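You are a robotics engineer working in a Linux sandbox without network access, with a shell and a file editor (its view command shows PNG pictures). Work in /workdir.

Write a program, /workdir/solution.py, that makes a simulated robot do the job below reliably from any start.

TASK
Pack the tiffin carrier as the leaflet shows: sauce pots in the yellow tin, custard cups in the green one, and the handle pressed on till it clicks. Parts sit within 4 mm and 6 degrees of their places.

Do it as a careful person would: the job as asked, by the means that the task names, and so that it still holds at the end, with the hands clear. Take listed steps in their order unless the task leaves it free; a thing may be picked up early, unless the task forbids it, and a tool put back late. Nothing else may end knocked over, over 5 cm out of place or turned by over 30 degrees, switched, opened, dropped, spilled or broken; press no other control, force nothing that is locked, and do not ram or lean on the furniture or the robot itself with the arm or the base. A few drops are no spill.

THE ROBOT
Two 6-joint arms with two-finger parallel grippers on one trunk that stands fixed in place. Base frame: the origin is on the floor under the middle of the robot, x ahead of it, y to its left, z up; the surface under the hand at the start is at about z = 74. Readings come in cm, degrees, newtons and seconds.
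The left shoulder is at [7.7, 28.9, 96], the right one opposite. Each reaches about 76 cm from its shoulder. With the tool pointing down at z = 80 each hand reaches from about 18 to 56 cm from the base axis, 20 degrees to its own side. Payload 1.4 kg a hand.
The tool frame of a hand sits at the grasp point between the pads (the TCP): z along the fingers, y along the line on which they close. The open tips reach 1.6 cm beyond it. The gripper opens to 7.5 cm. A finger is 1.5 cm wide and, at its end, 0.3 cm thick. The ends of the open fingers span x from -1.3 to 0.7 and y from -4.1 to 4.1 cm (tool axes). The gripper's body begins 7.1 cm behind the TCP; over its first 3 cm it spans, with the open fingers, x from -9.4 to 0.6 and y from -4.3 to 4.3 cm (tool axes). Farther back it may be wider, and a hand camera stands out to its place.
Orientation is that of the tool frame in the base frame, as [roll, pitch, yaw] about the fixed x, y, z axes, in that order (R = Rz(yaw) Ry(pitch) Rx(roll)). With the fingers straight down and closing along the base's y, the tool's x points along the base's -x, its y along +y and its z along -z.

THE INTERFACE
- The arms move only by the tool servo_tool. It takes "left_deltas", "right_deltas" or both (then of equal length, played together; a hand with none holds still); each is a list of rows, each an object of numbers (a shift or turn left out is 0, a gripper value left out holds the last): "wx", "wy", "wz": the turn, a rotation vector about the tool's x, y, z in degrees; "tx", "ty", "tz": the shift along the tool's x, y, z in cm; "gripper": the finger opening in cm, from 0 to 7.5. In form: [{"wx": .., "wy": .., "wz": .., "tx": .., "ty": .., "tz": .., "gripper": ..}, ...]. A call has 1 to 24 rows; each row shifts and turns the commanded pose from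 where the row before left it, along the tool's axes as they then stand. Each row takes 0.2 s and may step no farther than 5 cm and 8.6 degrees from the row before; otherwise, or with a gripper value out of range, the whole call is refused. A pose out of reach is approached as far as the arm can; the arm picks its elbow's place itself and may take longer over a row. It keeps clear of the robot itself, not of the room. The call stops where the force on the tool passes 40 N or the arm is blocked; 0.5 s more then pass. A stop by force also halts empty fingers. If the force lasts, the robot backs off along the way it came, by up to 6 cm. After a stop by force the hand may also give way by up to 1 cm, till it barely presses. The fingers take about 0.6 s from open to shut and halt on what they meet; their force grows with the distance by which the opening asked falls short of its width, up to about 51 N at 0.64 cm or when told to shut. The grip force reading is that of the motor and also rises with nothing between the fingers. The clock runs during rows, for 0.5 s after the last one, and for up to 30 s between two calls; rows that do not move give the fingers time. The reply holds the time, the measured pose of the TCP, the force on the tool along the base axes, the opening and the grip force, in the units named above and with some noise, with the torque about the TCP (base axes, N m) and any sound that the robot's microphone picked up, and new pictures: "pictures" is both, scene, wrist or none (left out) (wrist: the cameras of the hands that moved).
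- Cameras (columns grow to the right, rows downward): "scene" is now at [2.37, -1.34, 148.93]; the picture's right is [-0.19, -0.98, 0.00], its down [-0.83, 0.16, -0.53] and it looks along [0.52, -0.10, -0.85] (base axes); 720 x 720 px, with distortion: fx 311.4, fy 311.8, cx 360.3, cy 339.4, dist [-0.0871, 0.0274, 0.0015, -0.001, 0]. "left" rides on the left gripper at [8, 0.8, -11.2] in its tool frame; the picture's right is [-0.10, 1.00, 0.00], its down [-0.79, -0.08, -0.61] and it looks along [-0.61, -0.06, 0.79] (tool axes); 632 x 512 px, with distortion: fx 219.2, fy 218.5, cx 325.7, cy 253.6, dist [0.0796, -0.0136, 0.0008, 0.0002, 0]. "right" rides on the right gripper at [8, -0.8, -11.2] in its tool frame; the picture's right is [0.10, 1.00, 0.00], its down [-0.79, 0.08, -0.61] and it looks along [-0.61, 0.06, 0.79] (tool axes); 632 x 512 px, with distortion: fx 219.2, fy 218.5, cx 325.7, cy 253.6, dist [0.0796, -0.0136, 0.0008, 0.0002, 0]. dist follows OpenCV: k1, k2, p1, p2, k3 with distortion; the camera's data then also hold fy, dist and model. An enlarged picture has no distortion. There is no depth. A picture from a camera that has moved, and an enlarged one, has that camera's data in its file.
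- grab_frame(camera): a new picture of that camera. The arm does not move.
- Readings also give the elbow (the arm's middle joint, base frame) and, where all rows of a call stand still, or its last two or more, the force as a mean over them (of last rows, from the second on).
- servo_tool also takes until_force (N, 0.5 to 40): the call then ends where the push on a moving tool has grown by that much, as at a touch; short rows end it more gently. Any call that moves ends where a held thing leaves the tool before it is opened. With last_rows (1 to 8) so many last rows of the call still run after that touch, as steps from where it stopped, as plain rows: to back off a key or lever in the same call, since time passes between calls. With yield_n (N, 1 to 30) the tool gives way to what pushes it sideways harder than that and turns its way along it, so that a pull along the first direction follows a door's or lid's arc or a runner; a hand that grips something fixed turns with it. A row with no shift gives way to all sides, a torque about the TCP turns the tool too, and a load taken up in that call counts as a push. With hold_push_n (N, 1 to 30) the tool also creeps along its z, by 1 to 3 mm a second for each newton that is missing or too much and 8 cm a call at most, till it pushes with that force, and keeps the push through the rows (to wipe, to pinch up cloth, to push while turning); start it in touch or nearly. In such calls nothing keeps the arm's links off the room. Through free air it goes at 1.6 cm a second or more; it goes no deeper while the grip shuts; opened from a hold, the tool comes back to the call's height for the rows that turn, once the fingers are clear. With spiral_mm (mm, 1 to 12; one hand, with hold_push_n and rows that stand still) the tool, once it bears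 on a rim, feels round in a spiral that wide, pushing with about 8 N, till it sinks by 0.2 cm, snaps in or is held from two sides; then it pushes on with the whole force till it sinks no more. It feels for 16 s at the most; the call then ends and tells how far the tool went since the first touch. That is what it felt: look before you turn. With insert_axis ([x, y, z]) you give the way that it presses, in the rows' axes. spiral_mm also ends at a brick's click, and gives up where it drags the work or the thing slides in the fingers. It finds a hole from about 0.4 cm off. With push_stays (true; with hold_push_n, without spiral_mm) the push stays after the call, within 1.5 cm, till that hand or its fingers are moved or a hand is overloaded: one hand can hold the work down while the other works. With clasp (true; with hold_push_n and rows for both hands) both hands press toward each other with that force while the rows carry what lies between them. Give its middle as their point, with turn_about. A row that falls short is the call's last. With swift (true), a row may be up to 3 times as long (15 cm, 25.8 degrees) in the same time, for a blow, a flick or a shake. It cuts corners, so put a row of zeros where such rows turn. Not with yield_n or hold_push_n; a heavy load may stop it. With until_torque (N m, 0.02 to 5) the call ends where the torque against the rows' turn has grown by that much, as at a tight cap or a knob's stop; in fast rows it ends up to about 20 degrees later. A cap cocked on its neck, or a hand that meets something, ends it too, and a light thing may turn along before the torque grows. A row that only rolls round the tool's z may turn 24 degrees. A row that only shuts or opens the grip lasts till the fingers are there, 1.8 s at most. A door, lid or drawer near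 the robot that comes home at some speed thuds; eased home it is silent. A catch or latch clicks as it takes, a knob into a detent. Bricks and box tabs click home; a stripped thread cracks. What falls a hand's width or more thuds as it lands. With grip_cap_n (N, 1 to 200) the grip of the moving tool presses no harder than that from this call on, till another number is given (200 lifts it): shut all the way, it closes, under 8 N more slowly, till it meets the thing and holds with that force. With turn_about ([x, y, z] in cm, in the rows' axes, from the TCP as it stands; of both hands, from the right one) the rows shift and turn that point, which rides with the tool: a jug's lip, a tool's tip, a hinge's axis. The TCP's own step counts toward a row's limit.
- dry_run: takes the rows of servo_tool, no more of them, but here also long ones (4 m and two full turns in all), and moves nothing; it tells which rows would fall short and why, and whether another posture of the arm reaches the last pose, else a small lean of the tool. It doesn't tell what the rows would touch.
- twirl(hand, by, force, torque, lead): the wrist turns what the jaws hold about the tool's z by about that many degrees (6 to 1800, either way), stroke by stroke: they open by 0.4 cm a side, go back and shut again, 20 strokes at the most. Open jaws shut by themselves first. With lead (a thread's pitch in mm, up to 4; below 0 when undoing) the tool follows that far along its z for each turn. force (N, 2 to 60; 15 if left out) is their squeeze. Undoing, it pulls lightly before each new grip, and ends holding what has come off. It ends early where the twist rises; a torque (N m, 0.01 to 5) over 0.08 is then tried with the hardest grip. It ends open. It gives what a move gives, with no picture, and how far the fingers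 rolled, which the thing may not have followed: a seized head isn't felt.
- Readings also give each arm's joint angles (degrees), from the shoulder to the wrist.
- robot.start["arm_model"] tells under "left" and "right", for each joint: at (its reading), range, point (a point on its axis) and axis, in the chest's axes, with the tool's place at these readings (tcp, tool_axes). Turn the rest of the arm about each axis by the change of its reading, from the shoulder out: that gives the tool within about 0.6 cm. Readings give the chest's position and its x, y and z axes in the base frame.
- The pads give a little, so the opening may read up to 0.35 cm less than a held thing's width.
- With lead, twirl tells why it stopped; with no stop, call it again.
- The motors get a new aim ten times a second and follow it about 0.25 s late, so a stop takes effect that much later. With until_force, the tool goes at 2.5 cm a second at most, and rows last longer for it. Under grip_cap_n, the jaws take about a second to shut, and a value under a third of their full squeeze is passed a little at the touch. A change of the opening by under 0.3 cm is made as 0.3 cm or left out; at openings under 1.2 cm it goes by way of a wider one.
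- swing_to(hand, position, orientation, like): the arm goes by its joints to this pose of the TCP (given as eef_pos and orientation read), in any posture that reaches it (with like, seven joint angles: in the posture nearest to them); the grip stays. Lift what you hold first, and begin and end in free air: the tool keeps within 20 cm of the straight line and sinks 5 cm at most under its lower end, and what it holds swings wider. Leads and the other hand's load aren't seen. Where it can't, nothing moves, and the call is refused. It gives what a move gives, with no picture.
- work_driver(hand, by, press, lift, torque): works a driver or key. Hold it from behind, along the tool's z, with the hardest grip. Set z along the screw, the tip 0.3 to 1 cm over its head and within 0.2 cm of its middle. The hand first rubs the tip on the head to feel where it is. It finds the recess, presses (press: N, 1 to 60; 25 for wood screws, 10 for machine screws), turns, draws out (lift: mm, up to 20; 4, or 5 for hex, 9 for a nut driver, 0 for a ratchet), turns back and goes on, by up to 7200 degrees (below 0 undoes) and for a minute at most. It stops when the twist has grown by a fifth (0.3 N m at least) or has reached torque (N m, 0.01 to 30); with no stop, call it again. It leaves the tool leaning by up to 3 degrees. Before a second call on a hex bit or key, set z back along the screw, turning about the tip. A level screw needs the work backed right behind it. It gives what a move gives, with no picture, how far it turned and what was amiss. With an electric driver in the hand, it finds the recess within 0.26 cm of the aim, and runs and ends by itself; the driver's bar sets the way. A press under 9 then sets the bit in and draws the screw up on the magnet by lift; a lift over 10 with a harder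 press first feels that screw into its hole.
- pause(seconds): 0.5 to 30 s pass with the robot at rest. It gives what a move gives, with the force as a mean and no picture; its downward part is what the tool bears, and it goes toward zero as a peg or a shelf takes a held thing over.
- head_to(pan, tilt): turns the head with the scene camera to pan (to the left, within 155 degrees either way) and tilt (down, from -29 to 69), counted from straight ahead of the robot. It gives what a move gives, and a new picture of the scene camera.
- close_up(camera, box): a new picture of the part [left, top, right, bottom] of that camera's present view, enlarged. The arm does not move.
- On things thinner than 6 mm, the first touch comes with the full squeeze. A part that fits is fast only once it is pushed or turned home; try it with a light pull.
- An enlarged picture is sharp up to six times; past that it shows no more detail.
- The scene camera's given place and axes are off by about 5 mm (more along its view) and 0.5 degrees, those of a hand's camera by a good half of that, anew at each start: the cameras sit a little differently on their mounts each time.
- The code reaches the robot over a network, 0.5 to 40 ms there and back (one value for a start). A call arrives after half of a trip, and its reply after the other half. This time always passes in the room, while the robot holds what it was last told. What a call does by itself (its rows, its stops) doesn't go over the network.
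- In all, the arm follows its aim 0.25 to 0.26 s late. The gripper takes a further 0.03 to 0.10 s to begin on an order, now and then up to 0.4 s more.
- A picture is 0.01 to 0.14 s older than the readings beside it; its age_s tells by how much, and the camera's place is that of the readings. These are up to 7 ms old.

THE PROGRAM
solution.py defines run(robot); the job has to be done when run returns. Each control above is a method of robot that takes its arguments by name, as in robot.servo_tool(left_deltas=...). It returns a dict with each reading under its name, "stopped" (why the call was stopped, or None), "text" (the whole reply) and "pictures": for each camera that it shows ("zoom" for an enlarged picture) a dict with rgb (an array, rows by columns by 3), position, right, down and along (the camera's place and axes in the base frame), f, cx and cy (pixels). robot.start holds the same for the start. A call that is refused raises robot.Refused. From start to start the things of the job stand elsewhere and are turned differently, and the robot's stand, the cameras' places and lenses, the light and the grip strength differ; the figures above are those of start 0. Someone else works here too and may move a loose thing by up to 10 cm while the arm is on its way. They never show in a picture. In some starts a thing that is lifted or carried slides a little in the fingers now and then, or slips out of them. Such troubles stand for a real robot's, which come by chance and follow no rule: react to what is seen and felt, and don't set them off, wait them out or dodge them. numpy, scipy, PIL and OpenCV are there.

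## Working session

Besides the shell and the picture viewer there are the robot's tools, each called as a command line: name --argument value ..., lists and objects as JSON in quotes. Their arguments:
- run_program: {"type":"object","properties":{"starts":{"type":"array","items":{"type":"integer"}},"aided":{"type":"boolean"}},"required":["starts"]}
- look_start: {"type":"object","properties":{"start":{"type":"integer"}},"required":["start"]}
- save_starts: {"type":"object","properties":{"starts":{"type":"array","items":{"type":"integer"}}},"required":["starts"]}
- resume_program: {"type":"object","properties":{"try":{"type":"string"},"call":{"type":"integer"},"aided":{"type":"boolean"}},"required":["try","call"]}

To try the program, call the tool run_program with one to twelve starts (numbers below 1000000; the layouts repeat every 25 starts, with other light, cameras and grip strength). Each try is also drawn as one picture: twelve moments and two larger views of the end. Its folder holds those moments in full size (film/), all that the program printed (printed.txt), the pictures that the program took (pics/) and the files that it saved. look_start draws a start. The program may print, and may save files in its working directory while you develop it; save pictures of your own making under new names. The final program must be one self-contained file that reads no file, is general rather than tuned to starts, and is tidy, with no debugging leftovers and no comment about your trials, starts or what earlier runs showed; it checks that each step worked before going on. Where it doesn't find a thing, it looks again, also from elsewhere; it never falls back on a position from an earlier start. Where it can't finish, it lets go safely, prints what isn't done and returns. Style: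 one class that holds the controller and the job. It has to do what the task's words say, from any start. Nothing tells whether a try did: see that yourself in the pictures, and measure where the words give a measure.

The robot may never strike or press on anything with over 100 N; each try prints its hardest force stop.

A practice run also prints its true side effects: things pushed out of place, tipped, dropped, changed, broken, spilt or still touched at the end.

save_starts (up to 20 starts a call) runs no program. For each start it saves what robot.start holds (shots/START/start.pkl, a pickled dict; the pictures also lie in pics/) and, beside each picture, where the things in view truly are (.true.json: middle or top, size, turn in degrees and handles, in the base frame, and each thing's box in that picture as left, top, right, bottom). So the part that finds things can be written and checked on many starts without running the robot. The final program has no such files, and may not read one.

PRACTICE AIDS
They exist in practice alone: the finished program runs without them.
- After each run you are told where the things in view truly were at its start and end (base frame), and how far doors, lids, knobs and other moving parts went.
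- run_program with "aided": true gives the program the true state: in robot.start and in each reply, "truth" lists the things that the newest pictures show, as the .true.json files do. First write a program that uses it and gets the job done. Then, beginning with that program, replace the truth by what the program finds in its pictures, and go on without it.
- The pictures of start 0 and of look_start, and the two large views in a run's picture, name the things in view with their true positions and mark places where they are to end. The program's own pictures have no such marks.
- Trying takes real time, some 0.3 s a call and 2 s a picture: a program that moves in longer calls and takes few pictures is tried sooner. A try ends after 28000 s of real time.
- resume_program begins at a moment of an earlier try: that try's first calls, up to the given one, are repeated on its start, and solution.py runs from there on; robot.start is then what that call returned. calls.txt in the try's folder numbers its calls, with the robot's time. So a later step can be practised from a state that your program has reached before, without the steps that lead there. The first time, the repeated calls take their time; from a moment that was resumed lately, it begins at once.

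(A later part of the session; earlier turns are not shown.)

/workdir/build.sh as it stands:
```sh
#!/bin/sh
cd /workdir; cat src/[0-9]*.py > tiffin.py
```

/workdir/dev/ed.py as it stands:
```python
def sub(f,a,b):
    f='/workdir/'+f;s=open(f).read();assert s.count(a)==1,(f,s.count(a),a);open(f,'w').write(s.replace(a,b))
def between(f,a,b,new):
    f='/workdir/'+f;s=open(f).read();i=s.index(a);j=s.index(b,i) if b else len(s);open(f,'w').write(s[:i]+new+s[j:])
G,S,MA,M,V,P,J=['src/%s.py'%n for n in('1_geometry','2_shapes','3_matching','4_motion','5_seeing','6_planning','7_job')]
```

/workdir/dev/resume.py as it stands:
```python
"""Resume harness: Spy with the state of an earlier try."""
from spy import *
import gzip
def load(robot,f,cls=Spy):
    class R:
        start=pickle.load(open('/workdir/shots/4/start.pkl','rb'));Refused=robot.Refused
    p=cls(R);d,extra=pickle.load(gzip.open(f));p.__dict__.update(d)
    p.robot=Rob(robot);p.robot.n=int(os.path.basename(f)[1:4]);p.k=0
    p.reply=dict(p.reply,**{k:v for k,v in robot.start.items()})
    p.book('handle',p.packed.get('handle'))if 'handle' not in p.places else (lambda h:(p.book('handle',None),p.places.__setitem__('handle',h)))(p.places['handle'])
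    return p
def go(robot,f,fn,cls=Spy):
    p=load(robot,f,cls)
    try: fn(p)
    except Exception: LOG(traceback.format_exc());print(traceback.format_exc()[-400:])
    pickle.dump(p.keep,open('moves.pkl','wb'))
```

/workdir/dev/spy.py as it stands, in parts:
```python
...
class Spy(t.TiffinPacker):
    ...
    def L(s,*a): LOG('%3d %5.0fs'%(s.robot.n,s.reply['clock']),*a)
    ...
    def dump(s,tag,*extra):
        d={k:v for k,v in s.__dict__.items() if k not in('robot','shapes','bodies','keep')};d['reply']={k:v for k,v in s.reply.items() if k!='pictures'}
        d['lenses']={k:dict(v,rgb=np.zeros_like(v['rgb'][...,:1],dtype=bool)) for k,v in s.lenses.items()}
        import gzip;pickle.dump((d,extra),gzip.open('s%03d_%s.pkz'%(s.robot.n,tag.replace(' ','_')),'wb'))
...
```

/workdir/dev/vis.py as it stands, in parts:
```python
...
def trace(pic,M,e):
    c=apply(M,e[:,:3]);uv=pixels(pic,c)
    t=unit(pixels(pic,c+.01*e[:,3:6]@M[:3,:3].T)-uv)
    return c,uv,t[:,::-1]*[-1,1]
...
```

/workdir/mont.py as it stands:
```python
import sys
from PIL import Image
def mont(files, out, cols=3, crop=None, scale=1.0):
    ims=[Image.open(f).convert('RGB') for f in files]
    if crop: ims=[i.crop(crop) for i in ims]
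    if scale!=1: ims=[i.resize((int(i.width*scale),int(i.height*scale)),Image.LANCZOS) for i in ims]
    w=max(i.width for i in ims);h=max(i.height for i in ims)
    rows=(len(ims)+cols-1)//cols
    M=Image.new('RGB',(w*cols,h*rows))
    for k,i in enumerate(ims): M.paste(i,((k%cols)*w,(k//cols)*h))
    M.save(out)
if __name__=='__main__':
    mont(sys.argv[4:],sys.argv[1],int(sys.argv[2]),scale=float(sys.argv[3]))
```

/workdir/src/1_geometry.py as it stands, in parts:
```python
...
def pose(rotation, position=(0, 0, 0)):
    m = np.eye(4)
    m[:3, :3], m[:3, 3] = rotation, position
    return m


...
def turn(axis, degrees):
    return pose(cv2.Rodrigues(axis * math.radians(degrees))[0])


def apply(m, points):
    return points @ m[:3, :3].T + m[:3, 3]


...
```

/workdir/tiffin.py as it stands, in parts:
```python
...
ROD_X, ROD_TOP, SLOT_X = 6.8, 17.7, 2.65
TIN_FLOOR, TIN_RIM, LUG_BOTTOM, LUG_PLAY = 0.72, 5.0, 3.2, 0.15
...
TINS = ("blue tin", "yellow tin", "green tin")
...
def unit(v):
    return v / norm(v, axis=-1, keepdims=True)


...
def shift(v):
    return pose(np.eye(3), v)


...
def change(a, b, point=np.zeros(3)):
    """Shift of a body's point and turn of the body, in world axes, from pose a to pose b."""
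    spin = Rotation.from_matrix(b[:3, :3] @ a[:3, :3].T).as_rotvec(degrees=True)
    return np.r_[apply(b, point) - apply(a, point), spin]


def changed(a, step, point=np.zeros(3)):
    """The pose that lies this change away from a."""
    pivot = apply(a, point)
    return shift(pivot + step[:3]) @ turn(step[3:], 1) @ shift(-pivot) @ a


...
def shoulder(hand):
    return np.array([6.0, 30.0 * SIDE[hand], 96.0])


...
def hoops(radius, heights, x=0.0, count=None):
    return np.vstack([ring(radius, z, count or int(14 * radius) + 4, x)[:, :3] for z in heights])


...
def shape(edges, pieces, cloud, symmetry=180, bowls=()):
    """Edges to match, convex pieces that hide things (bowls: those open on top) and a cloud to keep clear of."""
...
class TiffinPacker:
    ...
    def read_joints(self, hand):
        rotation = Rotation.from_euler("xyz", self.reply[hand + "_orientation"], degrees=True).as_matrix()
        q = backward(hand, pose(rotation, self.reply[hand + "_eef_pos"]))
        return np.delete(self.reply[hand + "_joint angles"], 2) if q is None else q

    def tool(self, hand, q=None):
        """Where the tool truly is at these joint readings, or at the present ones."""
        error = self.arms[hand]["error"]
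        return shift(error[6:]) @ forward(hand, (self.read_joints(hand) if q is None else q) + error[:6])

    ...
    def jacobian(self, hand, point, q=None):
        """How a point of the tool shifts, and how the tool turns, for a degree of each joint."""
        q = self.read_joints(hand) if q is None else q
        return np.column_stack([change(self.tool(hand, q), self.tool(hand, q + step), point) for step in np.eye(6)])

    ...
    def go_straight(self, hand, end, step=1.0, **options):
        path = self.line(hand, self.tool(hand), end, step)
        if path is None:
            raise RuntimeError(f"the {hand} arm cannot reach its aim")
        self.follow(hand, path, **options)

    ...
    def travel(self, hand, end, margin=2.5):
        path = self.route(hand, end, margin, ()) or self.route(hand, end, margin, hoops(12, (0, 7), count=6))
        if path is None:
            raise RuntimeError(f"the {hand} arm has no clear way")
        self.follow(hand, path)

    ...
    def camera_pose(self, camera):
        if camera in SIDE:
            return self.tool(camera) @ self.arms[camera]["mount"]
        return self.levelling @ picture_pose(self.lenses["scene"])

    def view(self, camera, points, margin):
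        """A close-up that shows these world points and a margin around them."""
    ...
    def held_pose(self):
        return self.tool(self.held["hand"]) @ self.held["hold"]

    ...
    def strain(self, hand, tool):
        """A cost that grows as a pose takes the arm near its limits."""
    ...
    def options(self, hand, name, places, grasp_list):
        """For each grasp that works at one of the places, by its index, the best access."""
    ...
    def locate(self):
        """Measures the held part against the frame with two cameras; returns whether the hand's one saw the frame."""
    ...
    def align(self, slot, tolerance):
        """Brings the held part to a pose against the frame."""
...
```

```bash
cd /workdir; for d in runs/02[79]_start*; do awk '/PLAN/{n=$4" "$5; g=$0} /MISS/{prev=cur; cur=$0; if(st){ print "  ",n,"|",prev2,"|",r,"|",$0; st=0}} /straight rest/{ if(cur!="" && (n~/tin|handle/) && last~/MISS/){st=1; r=$0; prev2=cur}} {if($0!~/err [rl]/) last=$0}' $d/log.txt | sed 's/ *[0-9]* *[0-9]*s *MISS//g; s/ *[0-9]* *[0-9]*s *straight rest//; s/open.*grip [0-9.]*//; s/  */ /g; s/\[ /[/g' | grep "z 12.9$" | awk -F'|' '{split($3,a," "); print $1,"|",a[1],a[2],a[3],"|",$4}' | cut -c1-170; done 2>/dev/null | head -40
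cat > /tmp/e.py <<'E'
import sys; sys.path.insert(0,'/workdir/dev')
from ed import *
between(J,'    def thread(self','    def let_go','''    def rub(self, goal):
        """Rubs a held part to and fro on the rods' tips, a little further in or out each time, until it sinks."""
        hand, outward = self.held["hand"], unit((goal[:3, 3] - shoulder(self.held["hand"])) * [1, 1, 0])
        across, advance, top = np.cross(Z, outward), -0.08, -math.inf
        for stroke in range(24):
            offset = (self.held_pose() - goal)[:3, 3]
            top = max(top, offset[2])
            if offset[2] < max(top - 0.35, 0.45) or advance > 0 and offset @ outward > 0.45:
                return
            advance = abs(advance) if offset @ outward < -0.4 else advance
            step = advance * outward + (0.3 * (-1) ** stroke - offset @ across) * across - 0.02 * Z
            turns = np.r_[np.linalg.solve(self.jacobian(hand, self.held["hold"][:3, 3])[:3, :3], step), 0, 0, 0]
            self.follow(hand, self.read_joints(hand) + np.outer((0.25, 0.5, 0.75, 1), turns))

    def thread(self, slot):
        """Starts a held tin or the handle on the rods' tips; where it stays caught, lifts it and aims anew."""
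        hand, name = self.held["hand"], self.held["name"]
        height = ROD_TOP + 0.4 - LUG_BOTTOM * (name in TINS) - slot[2, 3]
        started = shift(Z * max(height - 2, 0.1)) @ slot
        for _ in range(3):
            self.align(shift(Z * height) @ slot, 0.12)
            self.go_straight(hand, self.places["frame"] @ started @ inv(self.held["hold"]), 0.4)
            self.rub(self.places["frame"] @ started)
            self.locate()
            misses = self.misses(started)
            if norm(misses[:, :2], axis=1).max() < 0.55 and misses[:, 2].min() > -0.75:
                return
            self.go_straight(hand, shift(Z * (2.5 + misses[:, 2].max())) @ self.tool(hand), 0.5)
        raise RuntimeError(f"the {name} does not go onto the rods")

''')
E
python3 /tmp/e.py; ./build.sh
cat > dev/rubtest.py <<'E'
from resume import *
from tiffin import *
class T(Spy):
    rubbing=None
    def follow(s,hand,path,**o):
        super().follow(hand,path,**o)
        if s.rubbing is not None:
            d=(s.held_pose()-s.rubbing)[:3,3];out=unit((s.rubbing[:3,3]-shoulder(hand))*[1,1,0]);s.trace.append([d@out,d@np.cross(Z,out),d[2]])
    def rub(s,goal):
        s.rubbing=goal;d=(s.held_pose()-goal)[:3,3];out=unit((goal[:3,3]-shoulder(s.held['hand']))*[1,1,0]);s.trace=[[d@out,d@np.cross(Z,out),d[2]]]
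        try: super().rub(goal)
        finally:
            s.rubbing=None;tr=np.array(s.trace)
            for k,n in enumerate('RAZ'): s.L('RUB',n,' '.join('%.2f'%v for v in tr[:,k]))
    def thread(s,slot):
        hand=s.held['hand']
        for dx,dy in s.OFFS:
            sl=shift([dx,dy,0])@slot
            height=ROD_TOP+0.4-slot[2,3];started=shift(Z*max(height-2,0.1))@sl
            s.align(shift(Z*height)@sl,0.12)
            s.L('TRY',dx,dy)
            s.go_straight(hand,s.places['frame']@started@inv(s.held['hold']),0.4)
            s.rub(s.places['frame']@started);s.locate()
            m=s.misses(shift(Z*.1)@slot);s.L('RESULT',m.round(2).tolist(),[(x['centre'],x['tilt']) for x in s.robot.truth if x['name'] in('carrier frame','carrier handle')])
            s.go_straight(hand,shift(Z*(2.5+m[:,2].max()))@s.tool(hand),0.5)
        super().thread(slot)
E
cat > solution.py <<'E'
import sys; sys.path.insert(0,'/workdir/dev')
from rubtest import *
T.OFFS=[(0,0),(0,.25),(0,-.25),(.2,0),(-.2,.1)]
def run(robot):
    def fn(p):
        p.attempts=[];p.advance();p.advance()
    go(robot,'/workdir/runs/029_start29/s522_trouble.pkz',fn,T)
E
```

```text
 blue tin  | [0. 0.01 0.07 |  [-0.04 0. 0.13] [-0.01 0.01 0.1 ] z 12.9
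 yellow tin  | [0.06 -0.15 -0.19 |  [-0.03 -0. -0.27] [0.01 0.01 -0.27] z 12.9
 green tin  | [0.27 -0.09 0.03 |  [0.15 0.08 -0.11] [0.14 0.07 -0.12] z 12.9
 blue tin  | [0.09 0.09 -0.37 |  [-0.06 0.01 0.12] [-0.03 0.03 0.14] z 12.9
 yellow tin  | [0.04 0.11 0.02 |  [0.01 0.06 -0.08] [0.02 0.07 -0.16] z 12.9
 green tin  | [0.05 -0.12 -0.36 |  [-0.06 -0.11 -0.26] [-0.07 -0.11 -0.23] z 12.9
 blue tin  | [0.07 0.18 -0.8 |  [-0.12 0.01 0.09] [-0.14 -0.02 0.03] z 12.9
 yellow tin  | [-0.04 -0.03 -0.2 |  [-0.13 0.04 -0.29] [-0.09 0.07 -0.36] z 12.9
 green tin  | [0.05 -0.05 -0.23 |  [-0.01 -0.06 -0.36] [0.01 -0.04 -0.32] z 12.9
 blue tin  | [-0.13 -0.1 -1.09 |  [-0.17 0.05 0.04] [-0.17 0.05 -0.19] z 12.9
 yellow tin  | [0. 0.06 -0.17 |  [-0.01 0.03 -0.27] [-0.01 0.03 -0.27] z 12.9
 blue tin  | [0.05 0. -0.38 |  [-0.09 0. -0.03] [-0.05 0.02 -0.08] z 12.9
 yellow tin  | [0.1 -0.09 -0.29 |  [-0.01 0.02 -0.2 ] [-0.02 0.02 -0.19] z 12.9
 green tin  | [0.11 0.17 0.1 |  [0.13 0.03 0.03] [0.1 0.01 -0.05] z 12.9
 blue tin  | [0.19 0.01 -0.83 |  [-0.01 -0.1 0.05] [-0.05 -0.12 -0.09] z 12.9
 yellow tin  | [0.06 0.03 -0.13 |  [0.06 -0.06 -0.33] [0.05 -0.08 -0.28] z 12.9
 green tin  | [0.12 0.14 -0.04 |  [0.16 0.02 0.06] [0.15 0.01 -0.04] z 12.9
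 blue tin  | [-0.04 -0.04 -0.56 |  [-0.11 0.13 -0.04] [-0.03 0.17 -0.16] z 12.9
 yellow tin  | [0.16 -0.05 -0.19 |  [0.03 0.07 -0.36] [0.05 0.08 -0.33] z 12.9
 green tin  | [-0.02 0.04 -0.3 |  [0. -0.06 0. ] [-0.06 -0.09 0.01] z 12.9
 blue tin  | [0.18 -0.05 -0.14 |  [0.07 -0.1 -0.1 ] [0.09 -0.09 -0.12] z 12.9
 yellow tin  | [-0.07 0.04 -0.23 |  [-0.13 0.03 -0.35] [-0.09 0.05 -0.37] z 12.9
 green tin  | [0.08 -0.26 -0.38 |  [-0.07 -0.09 -0.24] [-0.03 -0.07 -0.17] z 12.9
 blue tin  | [-0.07 0.03 -0.21 |  [-0.13 0.03 -0.18] [-0.11 0.04 -0.19] z 12.9
 yellow tin  | [-0.06 0.15 -0.35 |  [-0.02 -0.02 -0.09] [-0.06 -0.03 -0.09] z 12.9
 green tin  | [-0.1 0.09 -0.4 |  [-0.08 -0.11 0. ] [-0.14 -0.13 -0.02] z 12.9
 blue tin  | [-0.02 0.04 -0.39 |  [-0.08 0.09 -0.04] [-0.07 0.09 -0.05] z 12.9
 yellow tin  | [-0.05 -0.03 -0.28 |  [0. -0.08 -0. ] [-0.03 -0.1 0.05] z 12.9
 green tin  | [0.02 -0.08 -0.43 |  [-0.03 -0.08 -0.15] [-0.04 -0.08 -0.13] z 12.9
```

resume_program --try "029_start29" --call 522 --aided true

```text
start 29: the program ran to its end; ended at 1018 s after 365 calls; force stops 0; side effects: none; picture: runs/031_start29/film.png
truly, at the start (base frame, cm): carrier frame middle [46.9, -10.3, 82.8], turned -89.0 degrees; blue tin middle [37.0, 9.6, 76.5], turned 168.0 degrees; yellow tin middle [31.2, -10.1, 76.5], turned 78.0 degrees; green tin middle [39.0, -29.0, 76.5], turned -90.0 degrees; sauce pot middle [54.9, 8.6, 75.4], turned -6.0 degrees; sauce pot middle [51.4, 20.6, 75.4], turned -91.0 degrees; custard cup middle [33.6, -42.6, 75.3], turned 132.0 degrees; custard cup middle [35.3, -50.8, 75.3], turned -77.0 degrees; cream lid middle [62.8, -10.5, 75.6], turned -23.0 degrees; carrier handle middle [61.2, -37.5, 75.7], turned -45.0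 degrees
truly, at the end (base frame, cm): carrier frame middle [46.2, -11.0, 82.8], turned -61.0 degrees; blue tin middle [46.3, -11.1, 77.3], turned 119.0 degrees; yellow tin middle [46.3, -11.1, 81.8], turned 119.0 degrees; green tin middle [46.2, -11.0, 86.3], turned -61.0 degrees; sauce pot middle [45.1, -8.9, 81.4], turned -140.0 degrees; cream lid middle [46.1, -11.0, 89.7], turned -23.0 degrees; carrier handle middle [46.2, -11.0, 93.2], turned 119.0 degrees; leaflet middle [81.9, -11.5, 87.3], turned -89.0 degrees; peg board middle [60.8, -43.3, 75.1], turned -114.0 degrees
```

```bash
cd /workdir; grep "PLAN\|TRY\|RUB\|RESULT\|TROUBLE\|heard\|PACKED\|Error" runs/031_start29/log.txt | cut -c1-200
```

```text
525   600s PACKED lid [-0.09 -0.08 14.12] lean 0.1 true [([0.0, 0.0, 15.7], 0)]
525   600s PLAN handle right grasp [-0.2  1.   4.9] lean 6 direct [ 45.7 -11.   91. ] yaw -64 cost 1.0 0.5s
567   645s TRY 0 0
588   679s RUB R 0.10 0.02 -0.05 -0.06 -0.09 -0.15 -0.14 -0.15 -0.23 -0.28 -0.29 -0.29 -0.34 -0.39 -0.48 -0.36 -0.35 -0.36 -0.30 -0.27 -0.27
588   679s RUB A 0.02 0.31 -0.04 0.12 -0.05 0.16 -0.09 0.18 -0.05 0.22 -0.05 0.18 -0.10 0.19 -0.10 0.13 -0.11 0.19 -0.09 0.05 -0.08
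588   679s RUB Z 0.75 0.80 0.76 0.76 0.78 0.66 0.65 0.67 0.64 0.66 0.66 0.66 0.69 0.71 0.70 0.65 0.63 0.62 0.62 0.57 0.42
591   679s RESULT [[0.22, 0.1, -0.54], [0.14, 0.06, -0.48]] [([46.3, -11.0, 82.8], 0), ([46.2, -11.1, 93.9], 2)]
604   691s TRY 0 0.25
612   705s RUB R 0.35 0.29 0.22 0.19 0.16 0.08 -0.00 -0.30
612   705s RUB A 0.07 0.13 -0.16 0.11 -0.17 0.11 -0.16 0.19
612   705s RUB Z 1.22 1.32 1.29 1.32 1.29 1.30 1.29 0.95
615   705s RESULT [[0.09, 0.08, -0.97], [0.02, 0.05, -0.88]] [([46.3, -11.0, 82.8], 0), ([46.3, -11.1, 94.3], 3)]
625   714s TRY 0 -0.25
646   748s RUB R 0.19 0.17 0.14 0.14 0.04 0.05 0.02 -0.00 -0.05 -0.13 -0.24 -0.26 -0.27 -0.41 -0.40 -0.39 -0.30 -0.28 -0.22 -0.20 -0.04
646   748s RUB A -0.02 0.26 -0.02 0.24 -0.18 0.13 -0.12 0.14 -0.16 0.16 -0.12 0.18 -0.09 0.24 -0.05 0.18 -0.18 0.10 -0.15 0.11 -0.14
646   748s RUB Z 0.78 0.86 0.85 0.84 0.72 0.74 0.75 0.77 0.83 0.86 1.07 1.07 1.08 1.18 1.13 1.10 1.06 1.04 0.96 0.96 0.82
649   748s RESULT [[0.16, 0.03, -0.76], [0.31, 0.11, -0.96]] [([46.3, -11.0, 82.8], 0), ([46.1, -11.2, 94.3], 3)]
680   773s TRY 0.2 0
705   812s RUB R 0.13 0.14 0.06 0.06 -0.07 -0.10 -0.11 -0.15 -0.19 -0.19 -0.30 -0.40 -0.49 -0.49 -0.46 -0.37 -0.37 -0.25 -0.20 -0.11 -0.10 -0.06 -0.02 -0.03 0.02
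705   812s RUB A 0.00 0.24 -0.02 0.22 -0.04 0.20 -0.02 0.19 -0.08 0.07 -0.10 0.15 -0.16 0.02 -0.16 0.13 -0.14 0.14 -0.14 0.17 -0.08 0.20 -0.09 0.10 -0.08
705   812s RUB Z 1.05 1.14 1.08 1.04 0.88 0.89 0.93 0.93 0.97 0.98 1.02 1.11 1.18 1.13 1.11 1.06 1.03 0.96 0.92 0.86 0.87 0.84 0.85 0.84 0.84
708   812s RESULT [[0.04, 0.01, -0.93], [0.03, 0.01, -0.82]] [([46.3, -11.0, 82.9], 0), ([46.3, -11.1, 94.3], 3)]
728   827s TRY -0.2 0.1
749   860s RUB R 0.29 0.15 0.15 0.15 0.12 0.08 -0.01 -0.06 -0.17 -0.22 -0.22 -0.26 -0.34 -0.39 -0.47 -0.44 -0.44 -0.30 -0.30 -0.26 -0.14
749   860s RUB A -0.14 0.17 -0.11 0.14 -0.08 0.18 -0.07 0.21 -0.13 0.10 -0.18 0.10 -0.19 0.06 -0.14 0.10 -0.03 0.13 -0.13 0.13 -0.24
749   860s RUB Z 1.19 1.25 1.26 1.26 1.26 1.23 1.20 1.19 1.08 1.02 1.04 1.03 1.08 1.11 1.13 1.10 1.09 1.04 1.03 1.02 0.90
752   860s RESULT [[0.1, -0.13, -1.03], [0.15, -0.1, -0.83]] [([46.3, -11.0, 82.8], 0), ([46.2, -10.9, 94.3], 3)]
786   903s RUB R 0.27 0.24 0.20 0.17 0.16 0.08 0.03 0.00 -0.10 -0.14 -0.17 -0.18 -0.26 -0.31 -0.46 -0.44 -0.41 -0.32 -0.29 -0.22 -0.15
786   903s RUB A -0.03 0.20 -0.04 0.13 -0.07 0.15 -0.07 0.16 -0.08 0.18 -0.10 0.17 -0.13 0.10 -0.12 0.15 -0.16 0.15 -0.12 0.17 -0.11
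786   903s RUB Z 1.07 1.14 1.10 1.11 1.09 1.06 1.04 1.06 0.93 0.93 0.90 0.91 0.96 1.01 1.12 1.10 1.08 0.99 0.96 0.87 0.75
820   936s RUB R 0.23 0.14 0.13 0.00 -0.11 -0.16 -0.18 -0.20 -0.19
820   936s RUB A 0.03 0.08 -0.20 0.12 -0.18 0.13 -0.14 0.15 -0.13
820   936s RUB Z 1.06 1.13 1.10 0.99 0.93 0.79 0.82 0.79 0.78
858   976s RUB R 0.17 0.04 0.01 0.02 -0.03 -0.07 -0.13 -0.15 -0.15 -0.19 -0.26 -0.31 -0.44 -0.37 -0.35 -0.31 -0.25
858   976s RUB A 0.03 0.24 -0.03 0.20 -0.07 0.16 -0.05 0.19 -0.07 0.13 -0.06 0.17 -0.11 0.19 -0.07 0.04 -0.05
858   976s RUB Z 0.95 1.01 0.96 0.96 0.90 0.87 0.82 0.82 0.80 0.79 0.79 0.78 0.83 0.77 0.76 0.68 0.56
868   991s PACKED handle [-0.03 -0.08 16.4 ] lean 0.6 true [([-0.05, -0.09, 19.3], 0)]
   TEXT heard: snap
```

```bash
cd /workdir; ./ctx 031_start29 560 567 | cut -c1-120; ./ctx 031_start29 705 708 | grep fit; ./ctx 031_start29 858 870 | cut -c1-120
```

```text
564 645s settle 6 from [-0.09 -0.11 -0.06 0.81 -2.3 0.38] to [-0.1 -0.12 -0.06 0.72 -2.36 0.08]
565 645s fit#22 scene frame q0.70 d [0.01 0.01 0. -0.02 -0.01 0.13] [-0.7 0. 0.6] 0
567 645s fit#23 hand frame q0.74 d [-0.03 0.02 0.05 0.24 -0.12 -0. ] 
567 645s fit#24 scene handle q0.72 d [0.02 -0.03 -0.02 0.31 -0.05 0.14] [-0.7 0.1 0.5] 0
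567 645s MISS [0.13 0. 0.04] [0.08 -0.02 -0.04] z 18.1
567 645s TRY 0 0
706 812s fit#63 scene frame q0.71 d [0.06 -0.03 0. 0.02 0.02 0.34] [-0.7 -0. 0.5] 1
707 812s fit#64 hand handle q0.76 d [-0.01 -0.01 0. -0.03 -0.15 -0.93] 
708 812s fit#65 hand frame q0.71 d [0.1 -0.26 -0.02 0.03 0.14 -0.41] 
708 812s fit#66 scene handle q0.73 d [-0.12 0.01 0.15 1. -0.32 0.51] [-0.9 0.1 0.6] 0
858 976s RUB R 0.17 0.04 0.01 0.02 -0.03 -0.07 -0.13 -0.15 -0.15 -0.19 -0.26 -0.31 -0.44 -0.37 -0.35 -0.31 -0.25
858 976s RUB A 0.03 0.24 -0.03 0.20 -0.07 0.16 -0.05 0.19 -0.07 0.13 -0.06 0.17 -0.11 0.19 -0.07 0.04 -0.05
858 976s RUB Z 0.95 1.01 0.96 0.96 0.90 0.87 0.82 0.82 0.80 0.79 0.79 0.78 0.83 0.77 0.76 0.68 0.56
859 976s fit#115 scene frame q0.78 d [-0.05 0. -0. 0.01 -0.02 0.89] [-0.7 0.1 0.6] 1
860 976s fit#116 hand handle q0.79 d [0.02 0.01 -0.01 0.12 -0.55 -1.01] 
861 976s fit#117 hand frame q0.72 d [0. -0.12 -0.03 0.04 0.07 -0.4 ] 
861 976s fit#118 scene handle q0.74 d [-0.1 -0.03 0.13 0.92 -0.41 0.5 ] [-0.8 0.1 0.6] 0
861 976s MISS [0.21 0.1 -0.71] [0.08 0.03 -0.53] z 16.5
863 981s straight rest [-0.31 0.68 0.07 0.23 -0.09 1.9 ] open 3.16 grip 0.0
865 991s travel right [20.8 -44.5 107.8] rest [1. -1. 0.1 -0.3 0.3 0.5] q [-45. -17. 96. 83. 90. 0.]
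867 991s SURVEY missing [] table 74.56 frame [-0.7 0.1 3.2] 1
868 991s fit#119 scene frame q0.75 d [-0.03 -0.01 0. 0.02 -0.17 -0.01] [-0.7 0.1 0.6] 1
868 991s fit#120 scene handle q0.77 d [-0.08 -0.02 -0. -0.09 0.63 -0.05] [-0.7 0. 0.5] 0
868 991s PACKED handle [-0.03 -0.08 16.4 ] lean 0.6 true [([-0.05, -0.09, 19.3], 0)]
868 991s PRESS
869 997s push [45.24 -10.97 101.03] lead [0.4 2.1 -3.2 0.9 0.6 0.7] F [-6.7, -4.4, -3.0] [0.03, 0.08, 0.09]
869 997s travel right [45.1 -10.8 100.7] rest [-0.1 0.1 -0.3 -0.2 0.8 0.2] q [22. 29. 63. 75. 96. 84.]
870 997s fit#121 hand handle q0.85 d [-0.41 0.35 0.39 0.44 -0.04 0.85] 
```

```bash
cd /workdir/runs/031_start29; python3 ../../mont.py /tmp/m.png 2 1.15 f063.jpg f066.jpg f064.jpg f065.jpg
```

```text
(no output)
```

View /tmp/m.png

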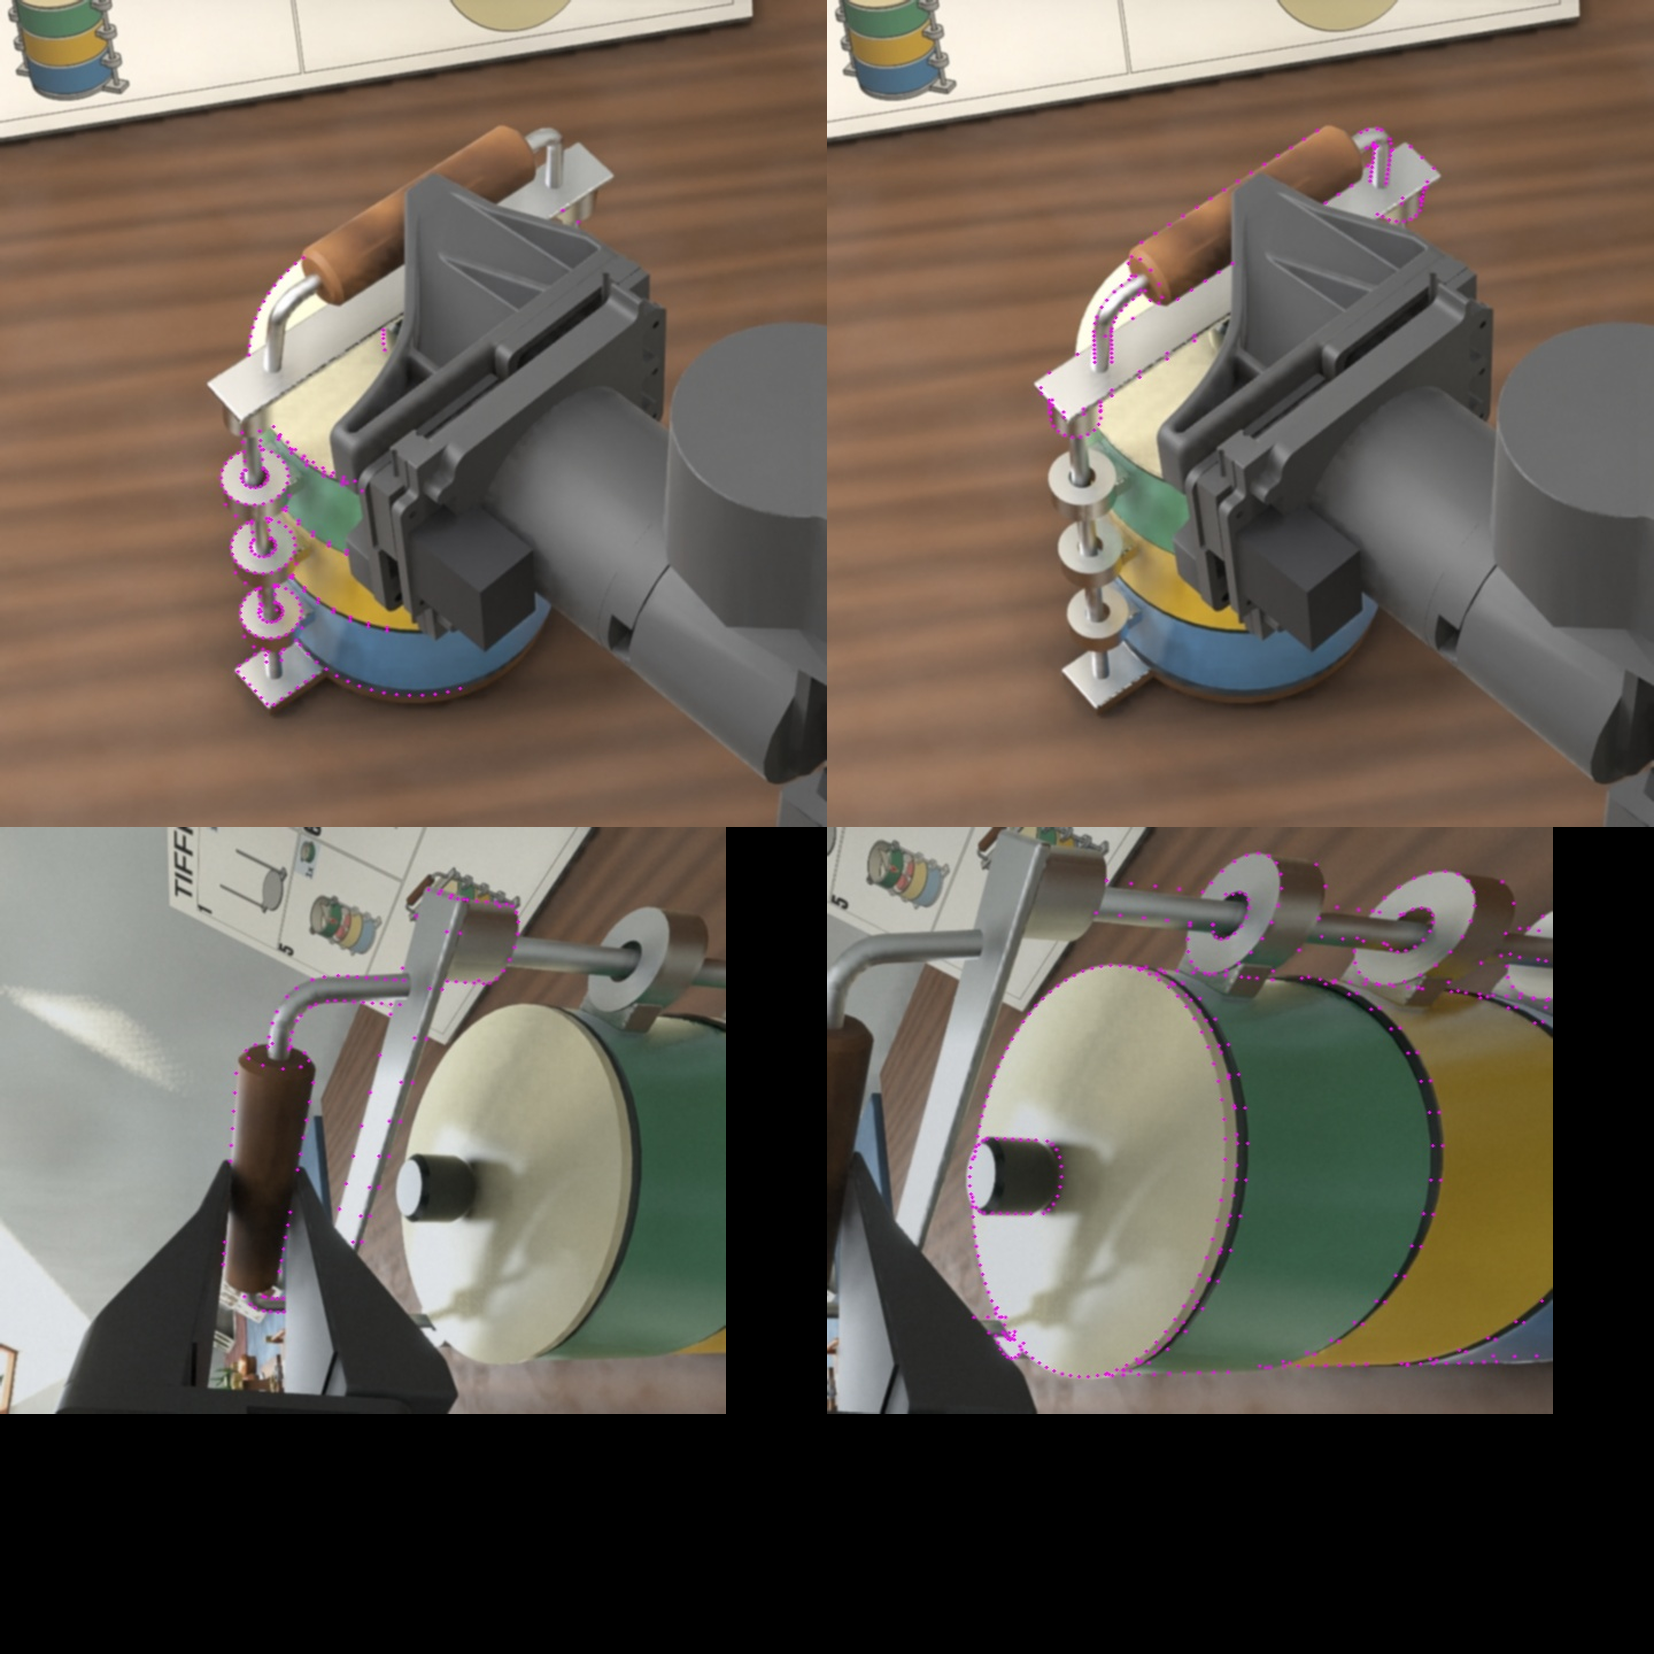

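```bash
cd /workdir/runs/031_start29; ls pics | head -12; ./../../ctx 031_start29 1 5 2>/dev/null; ls pics | sed -n '40,60p'
```

```text
570_zoom.json
570_zoom.png
571_zoom.json
571_zoom.png
572_zoom.json
572_zoom.png
573_zoom.json
573_zoom.png
575_zoom.json
575_zoom.png
577_zoom.json
577_zoom.png
607_zoom.png
614_zoom.json
614_zoom.png
615_zoom.json
615_zoom.png
616_zoom.json
616_zoom.png
639_zoom.json
639_zoom.png
640_zoom.json
640_zoom.png
641_zoom.json
641_zoom.png
643_zoom.json
643_zoom.png
644_zoom.json
644_zoom.png
645_zoom.json
645_zoom.png
652_zoom.json
652_zoom.png
```

```bash
cd /workdir/runs/031_start29; grep "fit#" log.txt | head -24 | cut -c1-50; python3 - <<'E'
import cv2,numpy as np
ims=[]
for f in ('f003.jpg','f004.jpg','f023.jpg','f024.jpg'):
    im=cv2.imread(f);print(im.shape);ims.append(cv2.resize(im,(int(im.shape[1]*600/im.shape[0]),600)))
cv2.imwrite('/tmp/m.png',np.vstack([np.hstack(ims[:2])[:,:1340],np.hstack(ims[2:])[:,:1340]]))
E
```

```text
525   600s   fit#1 scene frame q0.68 d [-0.02 -0.0
525   600s   fit#2 scene lid q0.81 d [-0.    0.01 
527   606s   fit#3 hand handle q0.67 d [-0.7   0.0
529   608s   fit#4 hand handle q0.67 d [-0.03  0.0
531   610s   fit#5 hand handle q0.66 d [ 0.03  0. 
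535   614s   fit#6 hand handle q0.64 d [ 0.02  0.0
539   626s   fit#7 scene frame q0.72 d [ 0.    0.0
540   626s   fit#8 hand handle q0.76 d [ 0.44  0.1
541   626s   fit#9 hand frame q0.76 d [ 0.01 -0.15
541   626s   fit#10 scene handle q0.73 d [-0.23 -0
544   629s   fit#11 scene frame q0.72 d [ 0.    0.
545   629s   fit#12 hand handle q0.75 d [-0.    0.
546   629s   fit#13 hand frame q0.77 d [ 0.16 -0.1
546   629s   fit#14 scene handle q0.71 d [-0.07  0
547   629s   fit#15 scene frame q0.73 d [ 0.    0.
549   629s   fit#16 hand frame q0.76 d [ 0.01 -0.0
549   629s   fit#17 scene handle q0.74 d [-0.09  0
556   637s   fit#18 scene frame q0.69 d [-0.01 -0.
557   637s   fit#19 hand handle q0.74 d [-0.01 -0.
558   637s   fit#20 hand frame q0.74 d [ 0.01  0. 
558   637s   fit#21 scene handle q0.75 d [-0.    0
565   645s   fit#22 scene frame q0.70 d [ 0.01  0.
567   645s   fit#23 hand frame q0.74 d [-0.03  0.0
567   645s   fit#24 scene handle q0.72 d [ 0.02 -0
(511, 632, 3)
(511, 632, 3)
(511, 632, 3)
(720, 720, 3)
```

View /tmp/m.png

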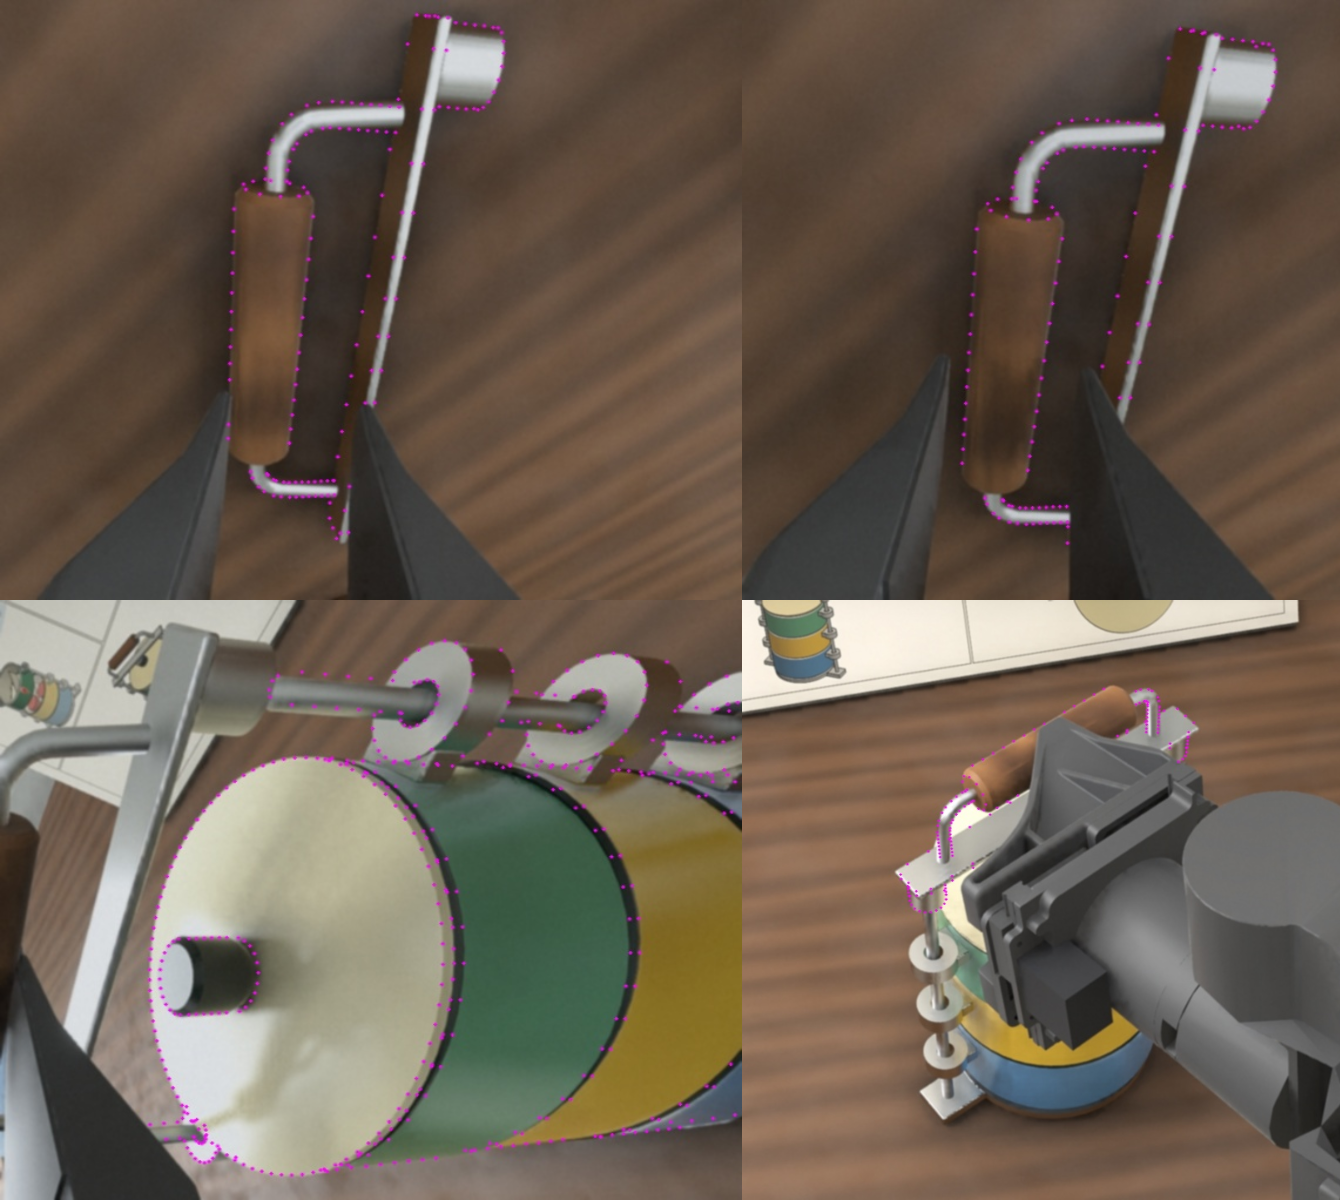

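```bash
cd /workdir; cat > solution.py <<'E'
import sys; sys.path.insert(0,'/workdir/dev')
from rubtest import *
class U(Spy):
    def leave(s,goals):
        hand=s.held['hand'];H=s.held['hold'];eye=s.camera_pose('scene')[:3,3];k=0
        base=s.places['frame']@shift([0,0,21.5])
        way=s.options(hand,'handle',goals,{0:dict(s.held['grasp'],tool=inv(H))})[0]
        s.travel(hand,shift([0,0,4.5])@way['place']@inv(H));s.locate()
        for sx in(-1,1):
            v=s.view(hand,apply(s.places['frame'],hoops(.8,(16.5,18),sx*6.8)),.3);cv2.imwrite('tip%d.png'%(sx+1),v['image'][...,::-1]);pickle.dump((v,s.places['frame']),open('tip%d.pkl'%(sx+1),'wb'))
        best=[]
        for x,y,z in itertools.product((28,34,40),(-10,-20),(108,116)):
            d=unit(eye-[x,y,z]);a=unit(np.cross(d,Z))
            for r in range(0,360,30):
                for lean_ in (0,25,-25):
                    P=pose(np.c_[a,np.cross(-d,a),-d],[x,y,z])@turn(Z,r)@turn(X,lean_);T=P@inv(H);best.append((s.strain(hand,T)+abs(lean_)/25,len(best),T))
        c,_,T=min(best);s.travel(hand,T)
        for sx in(-1,1):
            v=s.view('scene',apply(s.held_pose(),hoops(.8,(0,1.5),sx*6.8)),1);cv2.imwrite('sock%d.png'%(sx+1),v['image'][...,::-1])
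def run(robot):
    def fn(p):
        p.attempts=[];p.advance()
    go(robot,'/workdir/runs/029_start29/s522_trouble.pkz',fn,U)
E
```

```text
(no output)
```

resume_program --try "029_start29" --call 522 --aided true

```text
start 29: the program ran to its end; ended at 636 s after 25 calls; force stops 0; side effects: pinto handle is still touched; picture: runs/032_start29/film.png
truly, at the start (base frame, cm): carrier frame middle [46.9, -10.3, 82.8], turned -89.0 degrees; blue tin middle [37.0, 9.6, 76.5], turned 168.0 degrees; yellow tin middle [31.2, -10.1, 76.5], turned 78.0 degrees; green tin middle [39.0, -29.0, 76.5], turned -90.0 degrees; sauce pot middle [54.9, 8.6, 75.4], turned -6.0 degrees; sauce pot middle [51.4, 20.6, 75.4], turned -91.0 degrees; custard cup middle [33.6, -42.6, 75.3], turned 132.0 degrees; custard cup middle [35.3, -50.8, 75.3], turned -77.0 degrees; cream lid middle [62.8, -10.5, 75.6], turned -23.0 degrees; carrier handle middle [61.2, -37.5, 75.7], turned -45.0 degrees
truly, at the end (base frame, cm): carrier frame middle [46.4, -11.0, 82.8], turned -64.0 degrees; blue tin middle [46.5, -11.1, 77.3], turned 116.0 degrees; yellow tin middle [46.5, -11.1, 81.8], turned 116.0 degrees; green tin middle [46.4, -11.0, 86.3], turned -64.0 degrees; cream lid middle [46.4, -11.0, 89.7], turned -27.0 degrees; carrier handle middle [41.9, -11.6, 113.6], turned -55.0 degrees
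[ WARN:0@46.107] global loadsave.cpp:1063 imwrite_ Unsupported depth image for selected encoder is fallbacked to CV_8U.
```

```bash
cd /workdir/runs/032_start29; python3 - <<'E'
import cv2,numpy as np
ims=[]
for f in ('tip0','tip2','sock0','sock2'):
    im=cv2.imread(f+'.png');ims.append(cv2.resize(im,(600,int(im.shape[0]*600/im.shape[1]))))
cv2.imwrite('/tmp/m.png',np.vstack([np.hstack(ims[:2]),np.hstack(ims[2:])]))
E
```

```text
(no output)
```

View /tmp/m.png

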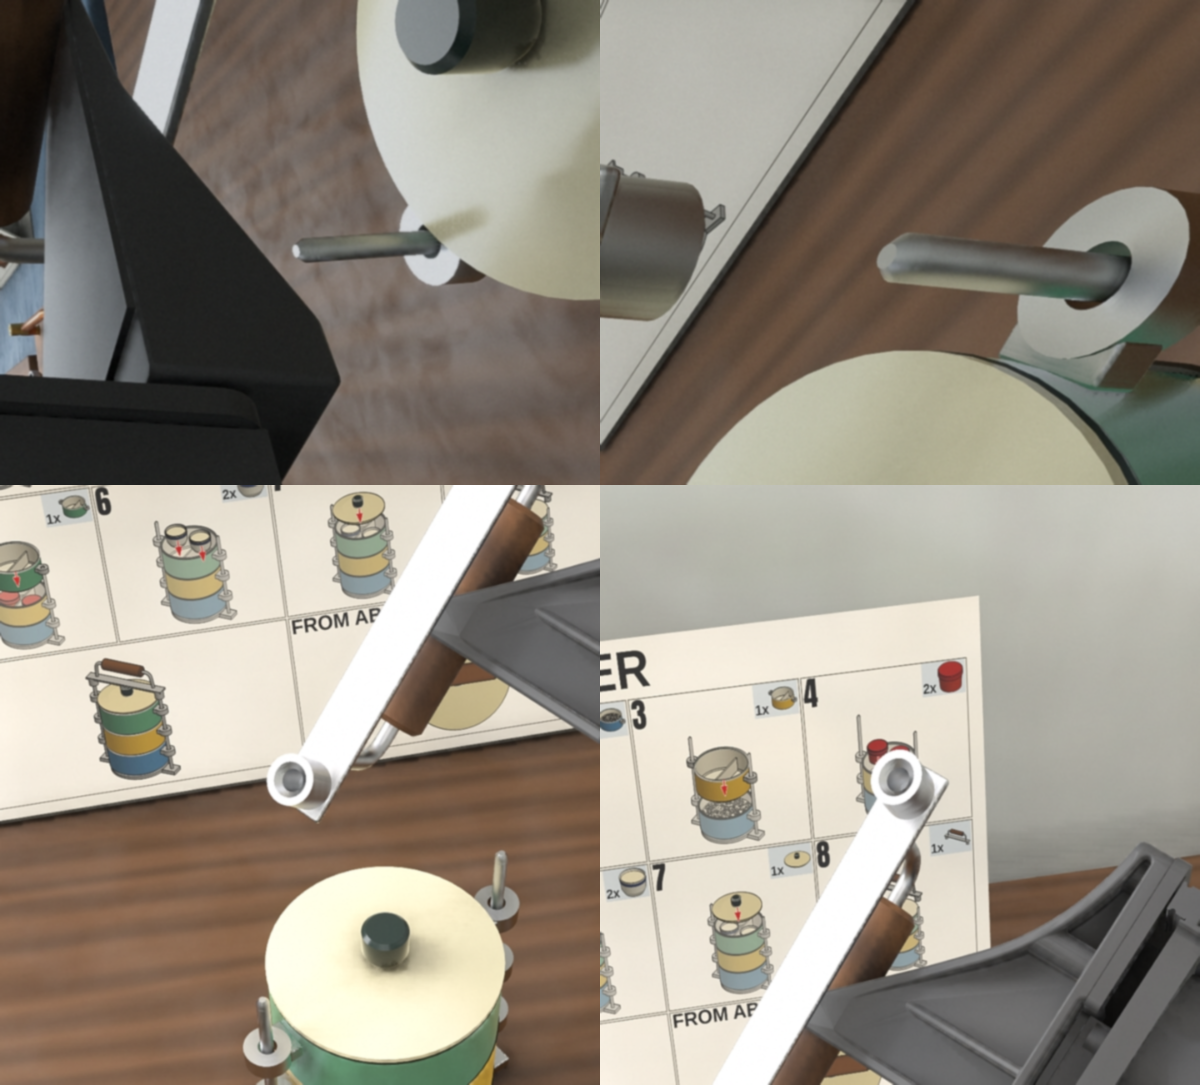

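```bash
cd /workdir; cat > /tmp/e.py <<'E'
import sys; sys.path.insert(0,'/workdir/dev')
from ed import *
between(J,'    def rub(self','    def thread','''    def wiggle(self, goal):
        """Lowers the held part to a pose; while it is caught, wiggles it with a growing push, then eases off."""
        hand, hold = self.held["hand"], self.held["hold"]
        lead, way = self.arms[hand]["aim"] - self.read_joints(hand), self.arms[hand]["way"]
        self.go_straight(hand, goal @ inv(hold), 0.4)
        for stroke in range(12):
            short = (self.held_pose() - goal)[2, 3]
            if short < 0.45:
                break
            step = np.r_[apply(turn(Z, 137 * stroke), 0.2 * X) + (short - 0.3) * Z, 1.5 * (-1) ** stroke * Z]
            self.go_straight(hand, changed(goal, step) @ inv(hold), 0.15)
        if stroke:
            self.aim(hand, np.linspace(self.arms[hand]["aim"], self.read_joints(hand) + lead, 4)[1:])
            self.arms[hand]["way"] = way

''')
sub(J,'''            self.go_straight(hand, self.places["frame"] @ started @ inv(self.held["hold"]), 0.4)
            self.rub(self.places["frame"] @ started)
''','''            self.wiggle(self.places["frame"] @ started)
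''')
E
python3 /tmp/e.py; ./build.sh
cat > dev/rubtest.py <<'E'
from resume import *
from tiffin import *
class T(Spy):
    rubbing=None
    def aim(s,hand,path,**o):
        super().aim(hand,path,**o)
        if s.rubbing is not None:
            c=change(s.rubbing,s.held_pose());d=c[:3];out=unit((s.rubbing[:3,3]-shoulder(hand))*[1,1,0]);s.trace.append([d@out,d@np.cross(Z,out),d[2],c[5],c[3:]@np.cross(Z,out),(s.arms[hand]['aim']-s.read_joints(hand))[3]])
    def wiggle(s,goal):
        s.rubbing=goal;s.trace=[]
        try: super().wiggle(goal)
        finally:
            s.rubbing=None;tr=np.array(s.trace)
            for k,n in enumerate('RAZYPL'): s.L('RUB',n,' '.join('%.2f'%v for v in tr[:,k]))
    def thread(s,slot):
        hand=s.held['hand']
        for dx,dy,dw in s.OFFS:
            sl=shift([dx,dy,0])@turn(Z,dw)@slot
            height=ROD_TOP+0.4-slot[2,3];started=shift(Z*max(height-2,0.1))@sl
            s.align(shift(Z*height)@sl,0.12)
            s.L('TRY',dx,dy,dw)
            s.wiggle(s.places['frame']@started);s.locate()
            m=s.misses(shift(Z*.1)@slot);s.L('RESULT',m.round(2).tolist(),[(x['centre'],x['tilt'],x['yaw']) for x in s.robot.truth if x['name'] in('carrier frame','carrier handle')])
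            s.go_straight(hand,shift(Z*(2.5+m[:,2].max()))@s.tool(hand),0.5)
        super().thread(slot)
E
cat > solution.py <<'E'
import sys; sys.path.insert(0,'/workdir/dev')
from rubtest import *
T.OFFS=[(0,0,0),(0,.25,0),(0,-.25,0),(.2,0,0),(0,0,-1),(0,0,-2)]
def run(robot):
    def fn(p):
        p.attempts=[];p.advance();p.advance()
    go(robot,'/workdir/runs/029_start29/s522_trouble.pkz',fn,T)
E
```

```text
(no output)
```

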